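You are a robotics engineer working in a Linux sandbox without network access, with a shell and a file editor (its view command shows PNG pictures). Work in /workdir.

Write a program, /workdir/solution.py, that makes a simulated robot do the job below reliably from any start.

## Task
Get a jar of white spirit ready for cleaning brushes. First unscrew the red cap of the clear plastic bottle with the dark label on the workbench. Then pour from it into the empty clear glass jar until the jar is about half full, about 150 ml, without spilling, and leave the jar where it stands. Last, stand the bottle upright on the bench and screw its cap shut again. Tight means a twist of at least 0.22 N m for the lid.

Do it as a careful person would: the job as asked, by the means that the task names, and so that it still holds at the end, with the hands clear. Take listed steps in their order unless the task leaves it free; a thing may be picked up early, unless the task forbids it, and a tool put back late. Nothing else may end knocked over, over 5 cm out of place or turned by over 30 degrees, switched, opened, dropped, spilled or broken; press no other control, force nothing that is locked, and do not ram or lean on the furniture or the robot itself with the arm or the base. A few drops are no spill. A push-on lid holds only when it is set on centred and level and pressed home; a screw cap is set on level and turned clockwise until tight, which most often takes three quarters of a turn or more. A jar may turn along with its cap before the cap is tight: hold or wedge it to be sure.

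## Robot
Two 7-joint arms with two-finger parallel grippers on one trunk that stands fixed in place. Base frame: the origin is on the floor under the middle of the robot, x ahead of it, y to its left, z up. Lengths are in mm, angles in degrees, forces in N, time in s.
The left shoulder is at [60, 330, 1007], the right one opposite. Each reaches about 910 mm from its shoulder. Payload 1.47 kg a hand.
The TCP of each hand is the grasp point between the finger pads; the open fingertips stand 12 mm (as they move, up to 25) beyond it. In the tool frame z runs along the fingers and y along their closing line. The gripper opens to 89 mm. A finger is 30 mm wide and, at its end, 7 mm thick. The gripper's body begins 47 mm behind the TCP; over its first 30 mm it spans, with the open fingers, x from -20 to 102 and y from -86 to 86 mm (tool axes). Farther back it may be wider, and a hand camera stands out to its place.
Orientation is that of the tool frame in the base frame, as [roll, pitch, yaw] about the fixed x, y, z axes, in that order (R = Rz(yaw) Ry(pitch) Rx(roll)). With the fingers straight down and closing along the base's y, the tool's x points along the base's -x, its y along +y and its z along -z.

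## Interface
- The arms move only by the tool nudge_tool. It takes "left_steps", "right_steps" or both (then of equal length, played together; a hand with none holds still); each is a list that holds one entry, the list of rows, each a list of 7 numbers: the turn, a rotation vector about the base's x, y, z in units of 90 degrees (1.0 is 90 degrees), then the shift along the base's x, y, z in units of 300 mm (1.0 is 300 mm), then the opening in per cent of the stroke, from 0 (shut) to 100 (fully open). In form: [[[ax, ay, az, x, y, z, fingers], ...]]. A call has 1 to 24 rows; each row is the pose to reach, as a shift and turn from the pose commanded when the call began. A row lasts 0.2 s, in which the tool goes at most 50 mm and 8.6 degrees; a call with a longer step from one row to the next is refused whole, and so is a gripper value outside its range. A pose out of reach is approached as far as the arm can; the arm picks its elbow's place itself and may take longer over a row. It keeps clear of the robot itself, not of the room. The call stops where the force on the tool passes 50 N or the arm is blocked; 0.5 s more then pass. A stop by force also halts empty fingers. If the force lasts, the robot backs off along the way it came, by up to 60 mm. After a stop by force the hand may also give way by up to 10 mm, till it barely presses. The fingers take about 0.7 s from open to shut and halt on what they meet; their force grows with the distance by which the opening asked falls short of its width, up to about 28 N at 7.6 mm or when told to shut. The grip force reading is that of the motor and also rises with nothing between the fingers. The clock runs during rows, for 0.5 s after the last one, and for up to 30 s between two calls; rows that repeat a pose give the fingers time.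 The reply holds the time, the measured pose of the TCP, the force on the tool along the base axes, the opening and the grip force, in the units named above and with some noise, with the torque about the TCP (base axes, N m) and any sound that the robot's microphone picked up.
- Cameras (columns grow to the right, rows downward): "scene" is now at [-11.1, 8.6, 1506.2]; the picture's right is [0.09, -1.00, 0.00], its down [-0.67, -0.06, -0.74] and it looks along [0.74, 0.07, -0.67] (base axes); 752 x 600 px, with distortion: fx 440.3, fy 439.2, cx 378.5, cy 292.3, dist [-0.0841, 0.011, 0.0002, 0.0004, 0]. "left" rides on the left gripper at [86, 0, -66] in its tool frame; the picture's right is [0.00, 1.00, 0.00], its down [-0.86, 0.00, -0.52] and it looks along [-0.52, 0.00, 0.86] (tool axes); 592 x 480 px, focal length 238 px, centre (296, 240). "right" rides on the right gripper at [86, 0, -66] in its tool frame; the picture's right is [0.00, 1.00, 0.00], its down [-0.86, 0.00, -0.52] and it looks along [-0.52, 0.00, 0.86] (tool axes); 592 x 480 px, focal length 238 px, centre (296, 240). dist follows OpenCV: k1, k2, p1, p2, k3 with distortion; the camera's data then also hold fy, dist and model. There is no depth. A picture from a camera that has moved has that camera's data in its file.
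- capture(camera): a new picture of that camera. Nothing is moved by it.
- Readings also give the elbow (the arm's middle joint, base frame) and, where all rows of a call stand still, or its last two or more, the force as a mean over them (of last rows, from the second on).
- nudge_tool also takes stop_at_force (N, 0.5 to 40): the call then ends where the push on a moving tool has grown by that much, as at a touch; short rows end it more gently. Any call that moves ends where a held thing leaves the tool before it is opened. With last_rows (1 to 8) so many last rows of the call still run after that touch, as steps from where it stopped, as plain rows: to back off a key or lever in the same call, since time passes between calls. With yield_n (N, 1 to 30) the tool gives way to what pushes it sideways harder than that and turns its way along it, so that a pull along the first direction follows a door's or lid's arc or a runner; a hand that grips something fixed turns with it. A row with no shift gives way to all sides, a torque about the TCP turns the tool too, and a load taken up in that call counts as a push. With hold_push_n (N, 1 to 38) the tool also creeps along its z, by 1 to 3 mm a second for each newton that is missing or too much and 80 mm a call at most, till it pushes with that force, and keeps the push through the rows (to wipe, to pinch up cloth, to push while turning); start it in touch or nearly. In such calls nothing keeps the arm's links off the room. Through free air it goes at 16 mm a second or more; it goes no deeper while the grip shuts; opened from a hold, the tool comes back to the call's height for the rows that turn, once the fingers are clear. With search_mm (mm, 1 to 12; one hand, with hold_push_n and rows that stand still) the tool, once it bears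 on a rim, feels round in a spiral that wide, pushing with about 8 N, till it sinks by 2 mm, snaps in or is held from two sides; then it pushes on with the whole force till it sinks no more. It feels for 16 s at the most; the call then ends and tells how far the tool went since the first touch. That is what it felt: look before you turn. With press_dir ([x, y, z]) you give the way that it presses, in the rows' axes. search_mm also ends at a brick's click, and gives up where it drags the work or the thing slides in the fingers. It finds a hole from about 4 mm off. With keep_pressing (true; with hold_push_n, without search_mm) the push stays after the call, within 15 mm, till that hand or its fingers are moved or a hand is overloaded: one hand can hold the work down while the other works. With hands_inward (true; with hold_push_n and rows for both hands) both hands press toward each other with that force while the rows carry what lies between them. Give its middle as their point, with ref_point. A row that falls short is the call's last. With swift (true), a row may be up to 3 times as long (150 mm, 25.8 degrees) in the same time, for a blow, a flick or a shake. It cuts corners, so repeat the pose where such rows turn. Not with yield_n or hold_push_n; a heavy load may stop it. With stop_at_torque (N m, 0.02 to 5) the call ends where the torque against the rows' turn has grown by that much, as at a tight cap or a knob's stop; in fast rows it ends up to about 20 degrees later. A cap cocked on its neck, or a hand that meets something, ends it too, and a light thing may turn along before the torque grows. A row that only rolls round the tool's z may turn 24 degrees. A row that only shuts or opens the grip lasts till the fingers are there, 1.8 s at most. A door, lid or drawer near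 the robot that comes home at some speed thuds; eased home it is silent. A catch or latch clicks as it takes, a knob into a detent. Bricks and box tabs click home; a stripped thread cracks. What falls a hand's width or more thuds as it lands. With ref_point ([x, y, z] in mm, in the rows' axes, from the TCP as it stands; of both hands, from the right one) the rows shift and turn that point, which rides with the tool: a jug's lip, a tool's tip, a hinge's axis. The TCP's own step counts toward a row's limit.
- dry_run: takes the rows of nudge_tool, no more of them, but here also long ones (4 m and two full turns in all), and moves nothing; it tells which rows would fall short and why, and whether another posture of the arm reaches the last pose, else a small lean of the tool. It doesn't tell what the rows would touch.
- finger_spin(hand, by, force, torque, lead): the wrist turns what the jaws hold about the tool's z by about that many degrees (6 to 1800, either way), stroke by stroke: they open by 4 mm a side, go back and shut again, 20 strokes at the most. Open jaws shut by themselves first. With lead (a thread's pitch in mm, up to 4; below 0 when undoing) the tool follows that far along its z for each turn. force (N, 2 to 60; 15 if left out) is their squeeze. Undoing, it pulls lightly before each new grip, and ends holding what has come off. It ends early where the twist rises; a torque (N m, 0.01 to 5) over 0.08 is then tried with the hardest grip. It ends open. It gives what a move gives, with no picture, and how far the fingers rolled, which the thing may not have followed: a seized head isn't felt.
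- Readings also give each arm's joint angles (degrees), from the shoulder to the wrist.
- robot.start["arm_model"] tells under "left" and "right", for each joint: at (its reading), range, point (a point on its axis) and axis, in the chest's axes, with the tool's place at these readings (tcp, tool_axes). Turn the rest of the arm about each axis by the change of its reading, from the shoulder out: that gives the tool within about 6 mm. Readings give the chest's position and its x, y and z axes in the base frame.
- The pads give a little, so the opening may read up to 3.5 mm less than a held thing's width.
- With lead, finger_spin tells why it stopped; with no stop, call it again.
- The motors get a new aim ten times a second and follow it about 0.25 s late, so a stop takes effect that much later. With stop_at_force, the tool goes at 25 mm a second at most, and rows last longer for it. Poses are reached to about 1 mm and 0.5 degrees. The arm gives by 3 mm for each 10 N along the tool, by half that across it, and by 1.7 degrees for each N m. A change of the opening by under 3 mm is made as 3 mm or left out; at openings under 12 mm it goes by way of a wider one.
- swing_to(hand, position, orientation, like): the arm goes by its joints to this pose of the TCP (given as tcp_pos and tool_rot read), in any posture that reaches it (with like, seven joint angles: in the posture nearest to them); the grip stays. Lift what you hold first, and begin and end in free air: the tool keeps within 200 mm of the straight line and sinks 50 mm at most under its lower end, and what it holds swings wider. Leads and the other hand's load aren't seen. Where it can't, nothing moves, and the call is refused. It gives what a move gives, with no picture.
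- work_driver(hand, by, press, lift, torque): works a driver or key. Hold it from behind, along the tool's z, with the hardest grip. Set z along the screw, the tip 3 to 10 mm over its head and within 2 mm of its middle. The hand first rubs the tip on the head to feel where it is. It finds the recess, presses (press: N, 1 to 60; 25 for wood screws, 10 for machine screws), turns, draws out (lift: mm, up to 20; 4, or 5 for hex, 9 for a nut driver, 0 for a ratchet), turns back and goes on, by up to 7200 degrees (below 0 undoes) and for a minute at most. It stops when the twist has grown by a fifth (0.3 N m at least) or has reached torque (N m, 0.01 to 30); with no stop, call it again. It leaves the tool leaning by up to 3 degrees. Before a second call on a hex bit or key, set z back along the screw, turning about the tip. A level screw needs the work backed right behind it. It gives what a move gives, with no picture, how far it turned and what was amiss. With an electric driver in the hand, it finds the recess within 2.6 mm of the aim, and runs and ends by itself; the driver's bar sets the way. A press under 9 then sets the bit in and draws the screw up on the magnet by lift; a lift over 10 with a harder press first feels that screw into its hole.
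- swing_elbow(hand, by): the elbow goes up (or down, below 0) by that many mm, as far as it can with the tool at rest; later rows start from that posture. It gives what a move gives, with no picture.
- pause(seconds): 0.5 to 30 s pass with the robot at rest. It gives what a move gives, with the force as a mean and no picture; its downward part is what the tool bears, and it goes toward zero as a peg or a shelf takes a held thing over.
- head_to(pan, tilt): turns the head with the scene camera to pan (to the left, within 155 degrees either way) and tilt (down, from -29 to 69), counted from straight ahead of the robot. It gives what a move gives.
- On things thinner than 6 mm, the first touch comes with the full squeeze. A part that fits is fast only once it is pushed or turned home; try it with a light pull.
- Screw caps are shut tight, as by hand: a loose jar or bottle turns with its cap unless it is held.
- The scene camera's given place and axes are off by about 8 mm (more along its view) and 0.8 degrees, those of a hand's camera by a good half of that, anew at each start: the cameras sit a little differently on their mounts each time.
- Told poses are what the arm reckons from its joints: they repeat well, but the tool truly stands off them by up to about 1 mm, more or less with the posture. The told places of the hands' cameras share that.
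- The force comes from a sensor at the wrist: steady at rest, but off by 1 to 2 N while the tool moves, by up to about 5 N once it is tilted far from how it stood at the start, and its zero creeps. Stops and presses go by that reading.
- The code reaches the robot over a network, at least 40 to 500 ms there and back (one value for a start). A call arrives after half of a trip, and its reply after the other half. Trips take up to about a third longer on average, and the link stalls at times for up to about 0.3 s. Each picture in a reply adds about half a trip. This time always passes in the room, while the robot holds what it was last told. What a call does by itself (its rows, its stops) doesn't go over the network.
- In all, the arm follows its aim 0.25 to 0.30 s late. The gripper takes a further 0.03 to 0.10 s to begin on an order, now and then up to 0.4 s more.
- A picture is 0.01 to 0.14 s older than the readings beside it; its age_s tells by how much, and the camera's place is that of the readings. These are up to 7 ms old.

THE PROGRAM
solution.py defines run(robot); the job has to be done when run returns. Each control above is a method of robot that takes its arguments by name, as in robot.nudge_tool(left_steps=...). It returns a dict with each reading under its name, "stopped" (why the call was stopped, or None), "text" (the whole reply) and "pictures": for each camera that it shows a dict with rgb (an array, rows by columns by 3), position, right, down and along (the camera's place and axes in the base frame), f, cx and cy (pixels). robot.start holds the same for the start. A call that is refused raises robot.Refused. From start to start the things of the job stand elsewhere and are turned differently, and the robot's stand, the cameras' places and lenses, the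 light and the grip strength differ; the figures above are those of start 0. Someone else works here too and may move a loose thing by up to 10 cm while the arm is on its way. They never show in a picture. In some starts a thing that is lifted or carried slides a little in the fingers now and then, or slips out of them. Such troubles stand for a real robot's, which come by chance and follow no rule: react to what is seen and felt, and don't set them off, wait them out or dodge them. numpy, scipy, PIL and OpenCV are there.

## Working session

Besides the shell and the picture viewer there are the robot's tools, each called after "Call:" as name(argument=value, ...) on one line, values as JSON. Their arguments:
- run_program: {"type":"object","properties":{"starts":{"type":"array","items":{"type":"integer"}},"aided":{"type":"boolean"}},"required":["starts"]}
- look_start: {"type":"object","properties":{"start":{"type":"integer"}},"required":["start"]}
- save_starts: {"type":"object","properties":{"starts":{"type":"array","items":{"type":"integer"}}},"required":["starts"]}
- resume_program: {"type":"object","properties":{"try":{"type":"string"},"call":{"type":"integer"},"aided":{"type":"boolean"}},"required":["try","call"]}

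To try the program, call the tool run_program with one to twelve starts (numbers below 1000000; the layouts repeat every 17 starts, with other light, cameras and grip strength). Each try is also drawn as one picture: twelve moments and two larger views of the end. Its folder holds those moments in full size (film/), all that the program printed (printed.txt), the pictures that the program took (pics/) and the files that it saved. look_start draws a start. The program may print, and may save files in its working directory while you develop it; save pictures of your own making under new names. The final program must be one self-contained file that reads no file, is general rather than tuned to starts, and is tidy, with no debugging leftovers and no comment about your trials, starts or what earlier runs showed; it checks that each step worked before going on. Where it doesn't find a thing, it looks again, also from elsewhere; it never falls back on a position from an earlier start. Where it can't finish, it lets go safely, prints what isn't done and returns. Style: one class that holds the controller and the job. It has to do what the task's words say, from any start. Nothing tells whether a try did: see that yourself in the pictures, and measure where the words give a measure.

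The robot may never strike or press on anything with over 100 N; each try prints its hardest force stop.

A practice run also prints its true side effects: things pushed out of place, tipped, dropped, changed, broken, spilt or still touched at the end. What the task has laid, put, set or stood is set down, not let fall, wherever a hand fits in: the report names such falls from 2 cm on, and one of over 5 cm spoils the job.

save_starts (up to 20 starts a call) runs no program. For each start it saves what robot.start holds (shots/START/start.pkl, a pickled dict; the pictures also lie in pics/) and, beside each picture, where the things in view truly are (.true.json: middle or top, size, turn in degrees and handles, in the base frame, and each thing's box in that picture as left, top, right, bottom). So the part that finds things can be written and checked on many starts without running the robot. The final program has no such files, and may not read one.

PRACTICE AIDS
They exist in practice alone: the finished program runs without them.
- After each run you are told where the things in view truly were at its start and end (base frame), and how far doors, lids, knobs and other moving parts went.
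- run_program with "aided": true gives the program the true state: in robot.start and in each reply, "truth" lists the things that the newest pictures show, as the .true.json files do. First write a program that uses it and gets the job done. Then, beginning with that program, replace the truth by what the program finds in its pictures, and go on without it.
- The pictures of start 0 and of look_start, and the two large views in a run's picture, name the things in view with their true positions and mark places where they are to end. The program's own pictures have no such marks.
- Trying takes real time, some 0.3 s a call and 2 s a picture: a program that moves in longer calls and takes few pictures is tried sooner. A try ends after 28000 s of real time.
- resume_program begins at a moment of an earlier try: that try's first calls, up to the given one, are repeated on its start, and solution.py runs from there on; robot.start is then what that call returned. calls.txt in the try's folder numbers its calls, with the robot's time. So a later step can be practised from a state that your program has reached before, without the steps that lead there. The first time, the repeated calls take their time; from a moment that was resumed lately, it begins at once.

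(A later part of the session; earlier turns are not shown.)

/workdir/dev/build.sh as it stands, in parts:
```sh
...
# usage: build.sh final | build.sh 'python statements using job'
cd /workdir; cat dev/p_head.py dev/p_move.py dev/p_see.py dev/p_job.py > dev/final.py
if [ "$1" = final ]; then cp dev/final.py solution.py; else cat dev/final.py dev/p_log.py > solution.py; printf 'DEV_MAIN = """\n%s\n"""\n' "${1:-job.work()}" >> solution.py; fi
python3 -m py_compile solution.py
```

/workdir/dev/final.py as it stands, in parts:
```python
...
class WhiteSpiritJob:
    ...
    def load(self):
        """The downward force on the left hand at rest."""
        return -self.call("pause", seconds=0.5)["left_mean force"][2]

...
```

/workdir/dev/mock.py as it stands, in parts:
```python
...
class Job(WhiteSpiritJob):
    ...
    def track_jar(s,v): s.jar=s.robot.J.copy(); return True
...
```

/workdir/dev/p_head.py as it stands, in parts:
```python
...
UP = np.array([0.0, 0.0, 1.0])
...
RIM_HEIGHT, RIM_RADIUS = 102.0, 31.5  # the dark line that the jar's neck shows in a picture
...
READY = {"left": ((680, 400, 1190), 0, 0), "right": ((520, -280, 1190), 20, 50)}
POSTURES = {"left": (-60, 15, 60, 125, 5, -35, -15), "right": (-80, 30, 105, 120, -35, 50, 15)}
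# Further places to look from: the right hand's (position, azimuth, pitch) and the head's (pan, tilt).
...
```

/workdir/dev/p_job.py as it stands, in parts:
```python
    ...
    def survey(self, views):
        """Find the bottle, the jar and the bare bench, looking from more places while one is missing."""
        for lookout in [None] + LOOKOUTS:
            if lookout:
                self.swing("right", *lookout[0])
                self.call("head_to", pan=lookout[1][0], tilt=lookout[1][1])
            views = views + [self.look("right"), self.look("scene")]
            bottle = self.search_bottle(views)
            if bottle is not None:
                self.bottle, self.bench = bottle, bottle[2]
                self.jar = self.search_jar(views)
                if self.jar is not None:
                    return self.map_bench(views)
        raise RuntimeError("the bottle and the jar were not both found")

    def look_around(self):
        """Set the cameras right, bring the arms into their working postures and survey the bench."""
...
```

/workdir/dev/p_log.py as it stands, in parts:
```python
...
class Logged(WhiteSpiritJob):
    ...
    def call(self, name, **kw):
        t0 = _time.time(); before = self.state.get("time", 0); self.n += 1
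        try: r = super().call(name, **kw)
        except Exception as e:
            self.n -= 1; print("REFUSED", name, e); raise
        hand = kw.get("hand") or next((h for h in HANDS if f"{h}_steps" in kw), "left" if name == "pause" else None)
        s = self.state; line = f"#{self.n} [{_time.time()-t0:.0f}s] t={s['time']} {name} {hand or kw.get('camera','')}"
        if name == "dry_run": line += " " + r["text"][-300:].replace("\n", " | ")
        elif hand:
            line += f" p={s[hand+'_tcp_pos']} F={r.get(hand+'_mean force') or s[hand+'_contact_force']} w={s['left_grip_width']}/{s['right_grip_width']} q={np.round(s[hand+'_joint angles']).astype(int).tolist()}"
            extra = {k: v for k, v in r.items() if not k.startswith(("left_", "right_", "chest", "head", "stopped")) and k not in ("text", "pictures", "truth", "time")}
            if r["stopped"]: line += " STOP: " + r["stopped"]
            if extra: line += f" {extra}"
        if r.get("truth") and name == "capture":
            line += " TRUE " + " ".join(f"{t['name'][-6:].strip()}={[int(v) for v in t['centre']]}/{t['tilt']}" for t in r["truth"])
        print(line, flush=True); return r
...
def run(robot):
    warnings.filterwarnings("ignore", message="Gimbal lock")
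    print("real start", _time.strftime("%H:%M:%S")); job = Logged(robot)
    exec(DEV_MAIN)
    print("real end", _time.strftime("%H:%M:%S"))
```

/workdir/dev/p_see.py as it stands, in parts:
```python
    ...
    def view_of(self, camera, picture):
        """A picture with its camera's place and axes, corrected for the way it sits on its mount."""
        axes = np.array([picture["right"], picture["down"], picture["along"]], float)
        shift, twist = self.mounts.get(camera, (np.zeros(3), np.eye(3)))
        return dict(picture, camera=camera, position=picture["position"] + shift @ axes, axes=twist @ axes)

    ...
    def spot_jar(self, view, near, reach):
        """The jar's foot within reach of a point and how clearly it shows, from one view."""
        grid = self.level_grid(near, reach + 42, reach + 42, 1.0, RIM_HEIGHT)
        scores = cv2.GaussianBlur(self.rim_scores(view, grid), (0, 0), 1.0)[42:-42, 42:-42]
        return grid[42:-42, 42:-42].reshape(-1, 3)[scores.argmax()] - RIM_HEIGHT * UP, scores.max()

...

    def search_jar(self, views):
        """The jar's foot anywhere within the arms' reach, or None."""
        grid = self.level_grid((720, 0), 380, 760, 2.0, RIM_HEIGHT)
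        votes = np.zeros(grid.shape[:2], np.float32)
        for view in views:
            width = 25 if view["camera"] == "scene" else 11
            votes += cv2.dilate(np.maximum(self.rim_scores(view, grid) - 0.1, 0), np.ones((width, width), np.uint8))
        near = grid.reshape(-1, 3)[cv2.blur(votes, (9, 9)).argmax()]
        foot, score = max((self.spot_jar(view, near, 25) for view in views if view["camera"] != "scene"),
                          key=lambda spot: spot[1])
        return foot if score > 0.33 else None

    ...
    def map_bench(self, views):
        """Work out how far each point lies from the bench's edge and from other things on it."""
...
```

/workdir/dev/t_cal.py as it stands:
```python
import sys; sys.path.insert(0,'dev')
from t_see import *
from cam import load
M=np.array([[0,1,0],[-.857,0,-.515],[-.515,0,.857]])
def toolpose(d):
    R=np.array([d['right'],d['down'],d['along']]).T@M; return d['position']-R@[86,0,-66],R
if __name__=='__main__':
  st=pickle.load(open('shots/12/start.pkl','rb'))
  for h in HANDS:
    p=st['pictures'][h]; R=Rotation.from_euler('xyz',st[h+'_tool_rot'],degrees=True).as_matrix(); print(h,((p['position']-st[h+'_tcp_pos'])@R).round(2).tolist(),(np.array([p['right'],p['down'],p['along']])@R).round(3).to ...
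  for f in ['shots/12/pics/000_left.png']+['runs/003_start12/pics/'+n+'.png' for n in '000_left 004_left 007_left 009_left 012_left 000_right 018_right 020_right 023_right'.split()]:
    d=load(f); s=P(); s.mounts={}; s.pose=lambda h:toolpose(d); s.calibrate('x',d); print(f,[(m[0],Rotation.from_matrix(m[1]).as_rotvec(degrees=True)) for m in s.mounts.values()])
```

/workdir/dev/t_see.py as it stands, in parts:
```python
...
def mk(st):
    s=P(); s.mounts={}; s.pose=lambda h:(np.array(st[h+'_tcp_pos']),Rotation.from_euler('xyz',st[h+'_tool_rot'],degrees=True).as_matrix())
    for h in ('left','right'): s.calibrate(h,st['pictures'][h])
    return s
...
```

View /tmp/a.png

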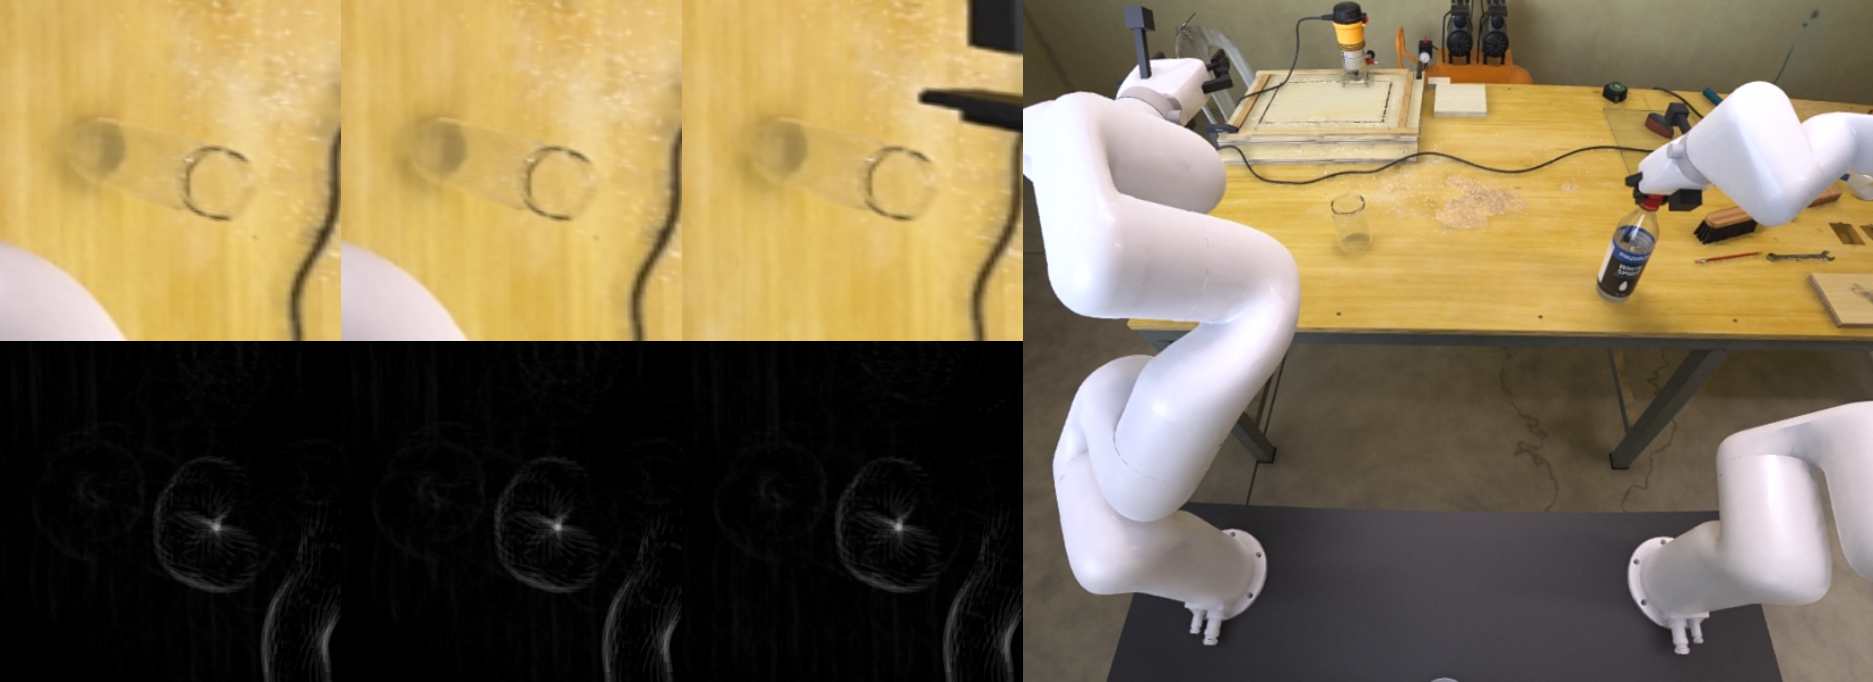

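```bash
cd /workdir && python3 - <<'E'
s=open('dev/p_head.py').read()
s=s.replace('POSTURES = {"left": (-60, 15, 60, 125, 5, -35, -15), "right": (-80, 30, 105, 120, -35, 50, 15)}','POSTURES = {"left": (54, 45, -96, 120, -33, -64, 70), "right": (-105, 52, 135, 122, -47, 61, 20)}')
open('dev/p_head.py','w').write(s)
s=open('dev/p_see.py').read()
s=s.replace('width = 25 if','width = 45 if')
s=s.replace('''    def search_jar(self, views):''','''    def aim_scene_camera(self, view):
        """Turn the head's camera on its mount so that it sees the jar where a hand's camera does."""
        foot, score = self.spot_jar(view, self.jar, 70)
        if score > 0.33:
            seen, true = (view["axes"] @ (p + RIM_HEIGHT * UP - view["position"]) for p in (foot, self.jar))
            self.mounts["scene"] = np.zeros(3), Rotation.align_vectors([seen], [true])[0].as_matrix()

    def search_jar(self, views):''')
open('dev/p_see.py','w').write(s)
s=open('dev/p_job.py').read()
s=s.replace('''                if self.jar is not None:
                    return self.map_bench(views)
''','''                if self.jar is not None:
                    if "scene" not in self.mounts:
                        self.aim_scene_camera(next(view for view in views if view["camera"] == "scene"))
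                    return self.map_bench(views)
''')
open('dev/p_job.py','w').write(s)
s=open('dev/p_log.py').read()
s=s.replace('''k not in ("text", "pictures", "truth", "time")}''','''k not in ("text", "pictures", "truth", "time") and "joints allow" not in k}''')
s=s.replace('''line += " STOP: " + r["stopped"]''','''line += " STOP: " + r["stopped"].split("; the commanded")[0]''')
s=s.replace('''    print("real end", _time.strftime("%H:%M:%S"))''','''    print("real end", _time.strftime("%H:%M:%S"), " " * 1500)''')
open('dev/p_log.py','w').write(s)
E
dev/build.sh && cat > /tmp/o.py <<'E'
import sys; sys.path.insert(0,'dev')
from t_cal import *
st=pickle.load(open('shots/14/start.pkl','rb')); s=mk(st); s.bench=780; s.jar=np.array([726.,216,780])
s.aim_scene_camera(s.view_of('scene',st['pictures']['scene'])); print(s.track_jar(s.view_of('scene',load('runs/008_start14/pics/016_scene.png'))),s.jar)
E
python3 /tmp/o.py; python3 dev/mock.py | tail -3
```

```text
True [727. 214. 780.]
The jar holds about 150 ml.
16 [ 655. -219.] J [621. -13.] W [ 655. -219.  780.] via None az -31 jar 150 tight low 34 near 134 t 211 64 28
[85.9, 86.8, 88.2, 89.5, 90.2, 90.5, 91.0, 91.6, 92.1, 78.1, 90.6, 91.2, 77.2]
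```

Call:
run_program(starts=[0,5,7,15,16,3,8,11], aided=true)

```text
start 0: the program ran to its end; ended at 198 s after 101 calls; force stops 0; side effects: none; picture: runs/009_start0/film.png
truly, at the start (base frame, mm): white spirit bottle middle [841.0, -271.0, 901.0], turned -157.0 degrees; brush jar middle [646.0, 0.0, 834.0], turned -163.0 degrees
truly, at the end (base frame, mm): white spirit bottle middle [653.0, -229.0, 901.0], turned -151.0 degrees; brush jar middle [646.0, 0.0, 834.0], turned -163.0 degrees; lid middle [617.0, -302.0, 791.0], turned 10.0 degrees
=[-0.3, 0.0, 0.3] w=74.9/33.9 q=[-169, -28, 175, 60, 4, 92, -175] {'right hand out of reach, approached as far as the arm can': 'row 1 (row 1: joint 3, 7 at its end (1 is at the shoulder); short by 9.0 mm and 8.0 degrees)'}
Not done: closing the bottle, as the right hand's move ended early: out of reach.
#97 [3s] t=183.8 nudge_tool right p=[651.8, -236.4, 1081.3] F=[-0.39, 0.02, 0.36] w=74.9/52.8 q=[-169, -28, 175, 60, 4, 92, -175] {'heard': 'thud'}
#98 [10s] t=189.5 nudge_tool right p=[519.5, -280.1, 1190.2] F=[-0.1, -0.2, 0.2] w=74.9/88.8 q=[-144, 34, 155, 125, -10, 46, -6]
#99 [2s] t=190.9 nudge_tool left p=[651.6, -228.1, 909.9] F=[2.58, 0.9, 1.19] w=88.8/88.8 q=[77, 91, -69, 77, 21, -41, 58]
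#100 [3s] t=192.4 nudge_tool left p=[595.5, -186.0, 910.0] F=[2.8, 0.7, 1.4] w=88.8/88.8 q=[88, 85, -66, 99, 20, -52, 58]
#101 [6s] t=197.4 nudge_tool left p=[679.1, 399.5, 1190.0] F=[2.4, 1.2, -0.2] w=88.8/88.8 q=[55, 36, -90, 122, -33, -59, 60]
The jar holds about 151 ml.
real end 13:21:22

start 5: the program ran to its end; ended at 112 s after 43 calls; force stops 0; side effects: none; picture: runs/009_start5/film.png
truly, at the start (base frame, mm): white spirit bottle middle [639.0, 54.0, 901.0], turned 22.0 degrees; brush jar middle [547.0, 304.0, 834.0], turned 7.0 degrees; lid middle [639.0, 54.0, 1015.0], turned 22.0 degrees
truly, at the end (base frame, mm): white spirit bottle middle [621.0, -121.0, 901.0], turned 9.0 degrees; brush jar middle [547.0, 304.0, 834.0], turned 7.0 degrees; lid middle [657.0, -380.0, 791.0], turned 41.0 degrees
ding the bottle, as the right hand's move ended early: out of reach.
#39 [3s] t=101.8 nudge_tool right p=[612.7, -155.3, 1086.0] F=[0.31, 0.52, 0.14] w=73.6/53.2 q=[-19, 67, 116, 64, -86, 125, -175] {'heard': 'thud'}
#40 [3s] t=103.5 nudge_tool right p=[612.8, -156.0, 1087.8] F=[0.0, 0.2, 0.1] w=73.6/88.7 q=[-19, 67, 116, 64, -86, 125, -176] {'right hand out of reach, approached as far as the arm can': 'row 1 (row 1: joint 7 at its end (1 is at the shoulder); short by 3.0 mm and 0.0 degrees)'}
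Not done: clearing the right hand, as the right hand's move ended early: out of reach.
#41 [3s] t=105.1 nudge_tool left p=[619.3, -118.8, 912.1] F=[0.42, 0.63, 1.84] w=88.7/88.7 q=[82, 85, -68, 105, 13, -63, 64]
#42 [4s] t=107.5 nudge_tool left p=[565.5, -75.1, 911.4] F=[0.5, 0.6, 2.0] w=88.7/88.7 q=[89, 82, -66, 121, 14, -72, 64]
#43 [5s] t=112.1 nudge_tool left p=[680.2, 400.5, 1190.7] F=[1.4, 0.8, 2.2] w=88.7/88.7 q=[54, 44, -95, 120, -34, -63, 70]
The jar holds about 0 ml.
real end 13:13:32

start 7: the program ran to its end; ended at 104 s after 43 calls; force stops 0; side effects: none; picture: runs/009_start7/film.png
truly, at the start (base frame, mm): white spirit bottle middle [731.0, 24.0, 901.0], turned -36.0 degrees; brush jar middle [778.0, 324.0, 834.0], turned 139.0 degrees; lid middle [731.0, 24.0, 1015.0], turned -36.0 degrees
truly, at the end (base frame, mm): white spirit bottle middle [620.0, -119.0, 901.0], turned -44.0 degrees; brush jar middle [778.0, 324.0, 834.0], turned 139.0 degrees
ttle, as the right hand's move ended early: out of reach.
#39 [3s] t=94.7 nudge_tool right p=[612.5, -155.2, 1085.2] F=[0.46, -0.41, -0.33] w=74.8/53.0 q=[-17, 70, 120, 65, -91, 128, -176] {'heard': 'thud, thud'}
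#40 [3s] t=96.3 nudge_tool right p=[612.4, -156.5, 1087.1] F=[0.3, -0.2, -0.5] w=74.8/88.7 q=[-17, 71, 121, 64, -93, 129, -175] {'right hand out of reach, approached as far as the arm can': 'row 1 (row 1: joint 7 at its end (1 is at the shoulder); short by 4.0 mm and 0.0 degrees)'}
Not done: clearing the right hand, as the right hand's move ended early: out of reach.
#41 [2s] t=97.8 nudge_tool left p=[620.9, -119.5, 910.3] F=[0.11, -0.57, -0.2] w=88.4/88.7 q=[82, 85, -67, 104, 14, -63, 63]
#42 [3s] t=99.2 nudge_tool left p=[566.1, -76.0, 910.1] F=[0.1, -0.4, -0.2] w=88.4/88.7 q=[89, 82, -66, 121, 14, -72, 64]
#43 [6s] t=103.7 nudge_tool left p=[679.8, 399.9, 1189.6] F=[0.1, -0.5, -0.3] w=88.4/88.7 q=[54, 44, -95, 121, -33, -63, 69]
The jar holds about 0 ml.
real end 13:13:17

start 15: the program ran to its end; ended at 102 s after 43 calls; force stops 0; side effects: none; picture: runs/009_start15/film.png
truly, at the start (base frame, mm): white spirit bottle middle [680.0, -238.0, 901.0], turned 158.0 degrees; brush jar middle [552.0, -50.0, 834.0], turned -59.0 degrees; lid middle [680.0, -238.0, 1015.0], turned 158.0 degrees
truly, at the end (base frame, mm): white spirit bottle middle [568.0, -291.0, 901.0], turned 155.0 degrees; brush jar middle [552.0, -50.0, 834.0], turned -59.0 degrees; lid middle [542.0, -474.0, 791.0], turned 137.0 degrees
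anding the bottle, as the right hand's move ended early: out of reach.
#39 [4s] t=92.7 nudge_tool right p=[562.1, -317.1, 1082.9] F=[0.02, 0.07, 0.21] w=73.3/52.7 q=[-43, 81, 133, 88, -86, 135, -175] {'heard': 'thud'}
#40 [3s] t=93.9 nudge_tool right p=[562.1, -317.6, 1089.3] F=[0.0, -0.2, 0.4] w=73.3/88.8 q=[-42, 81, 134, 86, -88, 137, -176] {'right hand out of reach, approached as far as the arm can': 'row 2 (row 2: joint 7 at its end (1 is at the shoulder); short by 7.0 mm and 8.0 degrees)'}
Not done: clearing the right hand, as the right hand's move ended early: out of reach.
#41 [3s] t=95.2 nudge_tool left p=[566.4, -289.7, 909.6] F=[-0.08, 0.46, 0.28] w=88.8/88.8 q=[72, 73, -27, 74, 31, -48, 6]
#42 [2s] t=96.6 nudge_tool left p=[512.1, -245.2, 910.0] F=[-0.1, 0.3, -0.1] w=88.8/88.8 q=[77, 62, -24, 97, 29, -60, 8]
#43 [8s] t=102.0 nudge_tool left p=[679.2, 399.9, 1190.3] F=[-0.3, 0.1, 0.6] w=88.8/88.8 q=[41, 10, -59, 127, -24, -47, 26]
The jar holds about 0 ml.
real end 13:13:22

start 16: the program ran to its end; ended at 135 s after 90 calls; force stops 0; side effects: white spirit/cap on the floor; white spirit is still touched; picture: runs/009_start16/film.png
truly, at the start (base frame, mm): white spirit bottle middle [655.0, -219.0, 901.0], turned -85.0 degrees; brush jar middle [621.0, -13.0, 834.0], turned 105.0 degrees; lid middle [655.0, -219.0, 1015.0], turned -85.0 degrees
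truly, at the end (base frame, mm): white spirit bottle middle [672.0, 122.0, 1008.0], turned -88.0 degrees; brush jar middle [621.0, -13.0, 834.0], turned 105.0 degrees
0.8, 1110.5] F=[0.3, 0.2, -0.4] w=72.8/0.0 q=[-131, 17, 119, 114, 2, 43, -32] STOP: stopped in row 13 (right hand): the held thing left the tool {'heard': 'thud'}
Not done: standing the bottle, as the right hand's move ended early: stopped in row 13 (right hand): the held thing left the tool; the commanded pose is now the measured one.
#87 [4s] t=127.8 nudge_tool right p=[595.6, -460.6, 1110.5] F=[0.38, 0.23, -0.41] w=72.8/53.2 q=[-131, 18, 119, 115, 2, 43, -32] {'heard': 'thud, thud'}
#88 [5s] t=130.3 nudge_tool right p=[518.8, -279.0, 1190.1] F=[0.7, -0.1, -0.5] w=72.8/88.7 q=[-142, 34, 154, 125, -11, 47, -5]
#89 [3s] t=131.1 nudge_tool left p=[673.8, 119.8, 1058.1] F=[-0.1, 0.32, -1.62] w=72.8/88.7 q=[53, 61, -73, 109, -24, -88, 66]
#90 [9s] t=135.1 nudge_tool left p=[673.6, 119.5, 1018.2] F=[0.2, 0.2, -1.5] w=72.8/88.7 q=[51, 64, -68, 109, -20, -90, 62]
Not done: clearing the left hand, as the bench was not felt under the hand's load.
The jar holds about 143 ml.
real end 13:20:13

start 3: the program ran to its end; ended at 99 s after 43 calls; force stops 0; side effects: none; picture: runs/009_start3/film.png
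truly, at the start (base frame, mm): white spirit bottle middle [675.0, -343.0, 901.0], turned -13.0 degrees; brush jar middle [715.0, 193.0, 834.0], turned -97.0 degrees; lid middle [675.0, -343.0, 1015.0], turned -13.0 degrees
truly, at the end (base frame, mm): white spirit bottle middle [601.0, -282.0, 901.0], turned -5.0 degrees; brush jar middle [715.0, 193.0, 834.0], turned -97.0 degrees; lid middle [495.0, -535.0, 791.0], turned -83.0 degrees; pencil middle [700.0, -620.0, 784.0], turned -78.0 degrees
nding the bottle, as the right hand's move ended early: out of reach.
#39 [3s] t=89.9 nudge_tool right p=[592.3, -314.6, 1086.2] F=[0.22, 0.26, -0.1] w=73.3/53.3 q=[-41, 77, 129, 81, -89, 132, -175] {'heard': 'thud'}
#40 [3s] t=91.4 nudge_tool right p=[592.5, -314.7, 1088.5] F=[0.2, 0.3, -0.1] w=73.3/88.7 q=[-41, 76, 128, 81, -88, 131, -176] {'right hand out of reach, approached as far as the arm can': 'row 1 (row 1: joint 7 at its end (1 is at the shoulder); short by 4.0 mm and 0.0 degrees)'}
Not done: clearing the right hand, as the right hand's move ended early: out of reach.
#41 [2s] t=92.8 nudge_tool left p=[601.2, -281.6, 912.5] F=[-0.23, 2.88, 2.94] w=88.7/88.7 q=[78, 92, -71, 73, 14, -46, 64]
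#42 [2s] t=94.1 nudge_tool left p=[554.6, -229.4, 912.1] F=[-0.4, 2.6, 2.7] w=88.7/88.7 q=[88, 87, -68, 97, 13, -58, 64]
#43 [6s] t=99.1 nudge_tool left p=[679.9, 399.9, 1190.5] F=[-1.0, 2.1, -0.1] w=88.7/88.7 q=[54, 44, -95, 121, -33, -63, 70]
The jar holds about 0 ml.
real end 13:13:35

start 8: the program ran to its end; ended at 79 s after 28 calls; force stops 0; side effects: none; picture: runs/009_start8/film.png
truly, at the start (base frame, mm): white spirit bottle middle [593.0, -193.0, 901.0], turned -172.0 degrees; brush jar middle [765.0, 191.0, 834.0], turned -58.0 degrees; lid middle [593.0, -193.0, 1015.0], turned -172.0 degrees
truly, at the end (base frame, mm): white spirit bottle middle [595.0, -192.0, 901.0], turned -172.0 degrees; brush jar middle [765.0, 191.0, 834.0], turned -58.0 degrees; lid middle [595.0, -192.0, 1019.0], turned -160.0 degrees
one: unscrewing the cap, as the open neck and the cap in the hand are not both seen.
#24 [3s] t=70.1 nudge_tool right p=[594.2, -192.9, 1078.6] F=[0.0, 0.17, 0.11] w=74.8/52.9 q=[-38, 42, 86, 76, -42, 98, -165]
#25 [4s] t=71.9 nudge_tool right p=[583.8, -205.1, 1103.3] F=[0.2, -0.1, 0.1] w=74.8/88.8 q=[-26, 73, 128, 76, -90, 133, -175] {'right hand out of reach, approached as far as the arm can': 'row 5 (row 5: joint 7 at its end (1 is at the shoulder); short by 4.0 mm and 5.0 degrees)'}
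Not done: clearing the right hand, as the right hand's move ended early: out of reach.
#26 [3s] t=73.1 nudge_tool left p=[594.1, -191.0, 910.7] F=[-0.42, -1.08, -1.48] w=88.3/88.8 q=[84, 88, -69, 97, 14, -58, 64]
#27 [2s] t=74.4 nudge_tool left p=[543.5, -141.8, 910.7] F=[-0.6, -1.3, -1.4] w=88.3/88.8 q=[93, 84, -68, 115, 14, -68, 65]
#28 [6s] t=78.9 nudge_tool left p=[679.0, 399.8, 1190.5] F=[-0.9, -1.9, -0.8] w=88.3/88.8 q=[54, 45, -96, 121, -33, -64, 70]
The jar holds about 0 ml.
real end 13:12:29

start 11: the program ran to its end; ended at 98 s after 43 calls; force stops 0; side effects: white spirit/cap on the floor; picture: runs/009_start11/film.png
truly, at the start (base frame, mm): white spirit bottle middle [614.0, -298.0, 901.0], turned -13.0 degrees; brush jar middle [709.0, 26.0, 834.0], turned 87.0 degrees; lid middle [614.0, -298.0, 1015.0], turned -13.0 degrees
truly, at the end (base frame, mm): white spirit bottle middle [588.0, -278.0, 901.0], turned -11.0 degrees; brush jar middle [709.0, 26.0, 834.0], turned 87.0 degrees
e right hand's move ended early: out of reach.
#39 [3s] t=89.5 nudge_tool right p=[579.6, -314.3, 1085.9] F=[0.04, 0.12, 0.25] w=74.2/53.8 q=[-42, 78, 131, 85, -89, 134, -175] {'heard': 'thud'}
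#40 [2s] t=90.6 nudge_tool right p=[579.3, -315.3, 1089.5] F=[0.0, 0.2, 0.2] w=74.2/88.3 q=[-41, 78, 131, 83, -89, 134, -175] {'right hand out of reach, approached as far as the arm can': 'row 2 (row 2: joint 7 at its end (1 is at the shoulder); short by 8.0 mm and 8.0 degrees)', 'heard': 'thud, thud'}
Not done: clearing the right hand, as the right hand's move ended early: out of reach.
#41 [2s] t=91.9 nudge_tool left p=[589.5, -279.3, 911.8] F=[-0.77, -1.42, 4.5] w=89.0/88.3 q=[80, 91, -71, 77, 14, -48, 64]
#42 [2s] t=93.2 nudge_tool left p=[543.1, -227.0, 912.3] F=[-0.5, -1.4, 4.2] w=89.0/88.3 q=[91, 87, -69, 99, 14, -60, 66]
#43 [7s] t=98.2 nudge_tool left p=[679.4, 399.8, 1189.9] F=[-1.0, -2.2, 5.0] w=89.0/88.3 q=[54, 44, -95, 121, -33, -63, 69]
The jar holds about 0 ml.
real end 13:13:33
```

```bash
cd /workdir; cat dev/build.sh; wc -l dev/p_*.py; cat dev/p_head.py dev/p_move.py
```

```text
#!/bin/bash
# usage: build.sh final | build.sh 'python statements using job'
cd /workdir; cat dev/p_head.py dev/p_move.py dev/p_see.py dev/p_job.py > dev/final.py
if [ "$1" = final ]; then cp dev/final.py solution.py; else cat dev/final.py dev/p_log.py > solution.py; printf 'DEV_MAIN = """\n%s\n"""\n' "${1:-job.work()}" >> solution.py; fi
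python3 -m py_compile solution.py
   87 dev/p_head.py
  407 dev/p_job.py
   41 dev/p_log.py
   91 dev/p_move.py
  244 dev/p_see.py
  870 total
"""Uncap the white spirit, pour about 150 ml of it into the glass jar, and cap it again.

The left hand holds the bottle by its body and pours. The right hand works the cap and, while it
holds the cap, lends its camera to watch the jar fill. Lengths are in mm, angles in degrees.
"""
import warnings

import cv2
import numpy as np
from scipy.ndimage import map_coordinates
from scipy.optimize import least_squares
from scipy.spatial.transform import Rotation

HANDS = ("left", "right")
UP = np.array([0.0, 0.0, 1.0])
ROW_SECONDS, ROWS_PER_CALL = 0.2, 24

# The things' shapes. Outlines are (height over the bottle's foot, radius) pairs.
BOTTLE_RADIUS, BOTTLE_HEIGHT, LIP_RADIUS = 38.0, 243.0, 12.0
BOTTLE_INSIDE = np.array([(2, 30), (9, 37.5), (145, 37.5), (160, 35.5), (170, 32), (210, 14.5), (243, 11.5)])
CAP_WIDTH = 35.0
CAPPED_OUTLINE = np.array([(219.0, 17.2), (243.0, 17.1), (245.2, 16.0), (246.0, 14.5)])
CAP_OUTLINE = np.vstack([(224.5, 17.2), CAPPED_OUTLINE[1:]])
RING_OUTLINE = np.array([(219.5, 16.5), (223.0, 16.5)])  # the red seal ring that stays on the neck
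JAR_RADIUS, JAR_HEIGHT, JAR_INNER_RADIUS, JAR_FLOOR = 37.0, 108.0, 34.5, 5.0
RIM_HEIGHT, RIM_RADIUS = 102.0, 31.5  # the dark line that the jar's neck shows in a picture
BOTTLE_NEWTONS, NEWTONS_PER_ML = 0.40, 0.00765

# Straight pieces of an open finger's silhouette in the tool frame, and samples on each.
FINGER_EDGES = [((15.0, 53.2, -18.0), (15.0, 53.2, -6.0), 8), ((15.0, 52.2, 2.0), (15.0, 52.2, 10.0), 6),
                ((15.0, 50.7, 11.9), (15.0, 47.3, 11.9), 4), ((11.0, 44.3, 11.0), (-10.0, 44.3, 11.0), 10),
                ((-13.8, 44.3, 8.0), (-13.8, 44.3, -20.0), 12)]

# Where the hands wait (position, azimuth, pitch), and postures there that are far from all joint limits.
READY = {"left": ((680, 400, 1190), 0, 0), "right": ((520, -280, 1190), 20, 50)}
POSTURES = {"left": (54, 45, -96, 120, -33, -64, 70), "right": (-105, 52, 135, 122, -47, 61, 20)}
# Further places to look from: the right hand's (position, azimuth, pitch) and the head's (pan, tilt).
LOOKOUTS = [(((520, -60, 1230), 35, 50), (10, 42)), (((520, -450, 1230), 5, 45), (-15, 42)),
            (((640, -200, 1200), 25, 55), (0, 52))]

BODY_GRIP, CAP_GRIP = 130.0, 245.0  # heights of the two grips over the bottle's foot
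CAP_OPENING = 60.0  # per cent: clear of the cap, and of the other hand's camera beside it
TARGET_ML, TOLERANCE_ML = 153.0, 15.0
TIGHT_TORQUE, THREAD_LEAD = 0.35, 3.0
# The lip's way to the jar: tilt, height over the rim, and distance short of the jar's middle.
LIP_PATH = np.array([(0, 280, 135), (20, 222, 90), (40, 150, 50), (60, 70, 17), (75, 26, 10), (90, 17, 10)])


def heading(azimuth):
    angle = np.radians(azimuth)
    return np.stack([np.cos(angle), np.sin(angle), np.zeros_like(angle)], -1)


def bearing(vector):
    return np.degrees(np.arctan2(vector[..., 1], vector[..., 0]))


def span(vector):
    """The level length of a vector."""
    return np.hypot(vector[..., 0], vector[..., 1])


def turn(axis, angle):
    return Rotation.from_rotvec(angle * axis, degrees=True).as_matrix()


def turn_between(tool, goal):
    return Rotation.from_matrix(goal @ tool.T).as_rotvec(degrees=True)


def facing(azimuth, pitch):
    """Tool axes with the fingers along an azimuth, pitched down, and the camera on top."""
    left = heading(azimuth + 90)
    return turn(left, pitch) @ np.column_stack([UP, -left, heading(azimuth)])


def circle(count):
    return heading(np.arange(count) * 360 / count)


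def passing_distance(first, last, point):
    """How near the level lines from first to last come to a point."""
    line = (last - first)[..., :2]
    share = ((point - first)[..., :2] * line).sum(-1) / ((line ** 2).sum(-1) + 1e-9)
    return span(first + np.clip(share, 0, 1)[..., None] * (last - first) - point)


class WhiteSpiritJob:
    """The controller of the two arms and their cameras, and the job that they do."""

    def __init__(self, robot):
        self.robot, self.state = robot, dict(robot.start)
        self.aims = {hand: self.pose(hand) for hand in HANDS}
        self.openings = dict.fromkeys(HANDS, 100.0)
        self.shoulders = {hand: np.add(self.state["chest position"], self.state["arm_model"][hand]["point"][0])
                          for hand in HANDS}
        self.mounts = {}  # corrections of the hand cameras' places
        self.bench = self.bottle = self.jar = None  # the bench's height, and the feet of the two things
        self.spots = self.room = None  # points on the bench, and how much bare bench lies round each
        self.azimuth = self.empty_force = None  # of the left hand's grip on the bottle
        self.mouth = self.pour_way = None  # the mouth in the left tool's frame; azimuth and slant of the pour
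        self.cap_way = self.cap_in_hand = None  # how the cap stood to the neck and to the hand as it came off
        self.capped, self.lifted = True, False
        self.tilt = self.amount = 0.0

    # ------------------------------------------------------------------ moving

    def call(self, name, **arguments):
        reply = getattr(self.robot, name)(**arguments)
        self.state.update(reply)
        return reply

    def pose(self, hand):
        tool = Rotation.from_euler("xyz", self.state[f"{hand}_tool_rot"], degrees=True).as_matrix()
        return np.array(self.state[f"{hand}_tcp_pos"]), tool

    def shifted(self, hand, shift):
        return self.aims[hand][0] + shift, self.aims[hand][1]

    def rows(self, hand, poses):
        position, tool = self.aims[hand]
        rows = [np.r_[turn_between(tool, t) / 90, (p - position) / 300, self.openings[hand]] for p, t in poses]
        return {f"{hand}_steps": [np.array(rows).tolist()]}

    def reaches(self, hand, *stops):
        return "fall short" not in self.call("dry_run", **self.rows(hand, stops))["text"]

    def move(self, hand, *stops, speed=220.0, turning=38.0, wait=0.0, **options):
        """Go in straight lines through the stops, after a wait. Tells whether a touch ended the move."""
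        position, tool = self.aims[hand]
        poses = [self.aims[hand]] * round(wait / ROW_SECONDS)
        for goal, goal_tool in stops:
            shift, twist = goal - position, turn_between(tool, goal_tool)
            count = 1 + int(max(np.linalg.norm(shift) / speed, np.linalg.norm(twist) / turning) / ROW_SECONDS)
            poses += [(position + share * shift, turn(twist, share) @ tool) for share in np.arange(1, count + 1) / count]
            position, tool = goal, goal_tool
        for first in range(0, len(poses), ROWS_PER_CALL):
            part = poses[first:first + ROWS_PER_CALL]
            stopped = self.call("nudge_tool", **self.rows(hand, part), **options)["stopped"]
            reached = self.pose(hand)
            short = (np.linalg.norm(reached[0] - part[-1][0]) > 8
                     or np.linalg.norm(turn_between(reached[1], part[-1][1])) > 4)
            self.aims[hand] = reached if stopped or short or "hold_push_n" in options else part[-1]
            if stopped and options:
                return True
            if stopped or short and not options:
                raise RuntimeError(f"the {hand} hand's move ended early: {stopped or 'out of reach'}")
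        return False

    def travel(self, hand, goal, height):
        """Go to a pose by way of a height over the bench that is clear of everything."""
        position, tool = self.aims[hand]
        rise, fall = (max(self.bench + height - p[2], 0) * UP for p in (position, goal[0]))
        self.move(hand, (position + rise, tool), (goal[0] + fall, goal[1]), goal)

    def swing(self, hand, position, azimuth, pitch):
        angles = Rotation.from_matrix(facing(azimuth, pitch)).as_euler("xyz", degrees=True)
        self.call("swing_to", hand=hand, position=list(position), orientation=angles.tolist(),
                  like=list(POSTURES[hand]))
        self.aims[hand] = self.pose(hand)

    def grip(self, hand, opening):
        self.openings[hand] = opening
        self.move(hand, wait=0.4)

    def holds(self, hand, width):
        return self.openings[hand] == 0 and abs(self.state[f"{hand}_grip_width"] - width) < 0.2 * width

    def load(self):
        """The downward force on the left hand at rest."""
        return -self.call("pause", seconds=0.5)["left_mean force"][2]

    def set_down(self, hand, gap):
        """Lower what the hand holds by about gap, until the bench bears it."""
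        self.move(hand, self.shifted(hand, -max(gap - 8, 0) * UP), speed=110)
        if not self.move(hand, self.shifted(hand, -40 * UP), speed=12, stop_at_force=5):
            raise RuntimeError("the bench was not felt under the hand's load")
```

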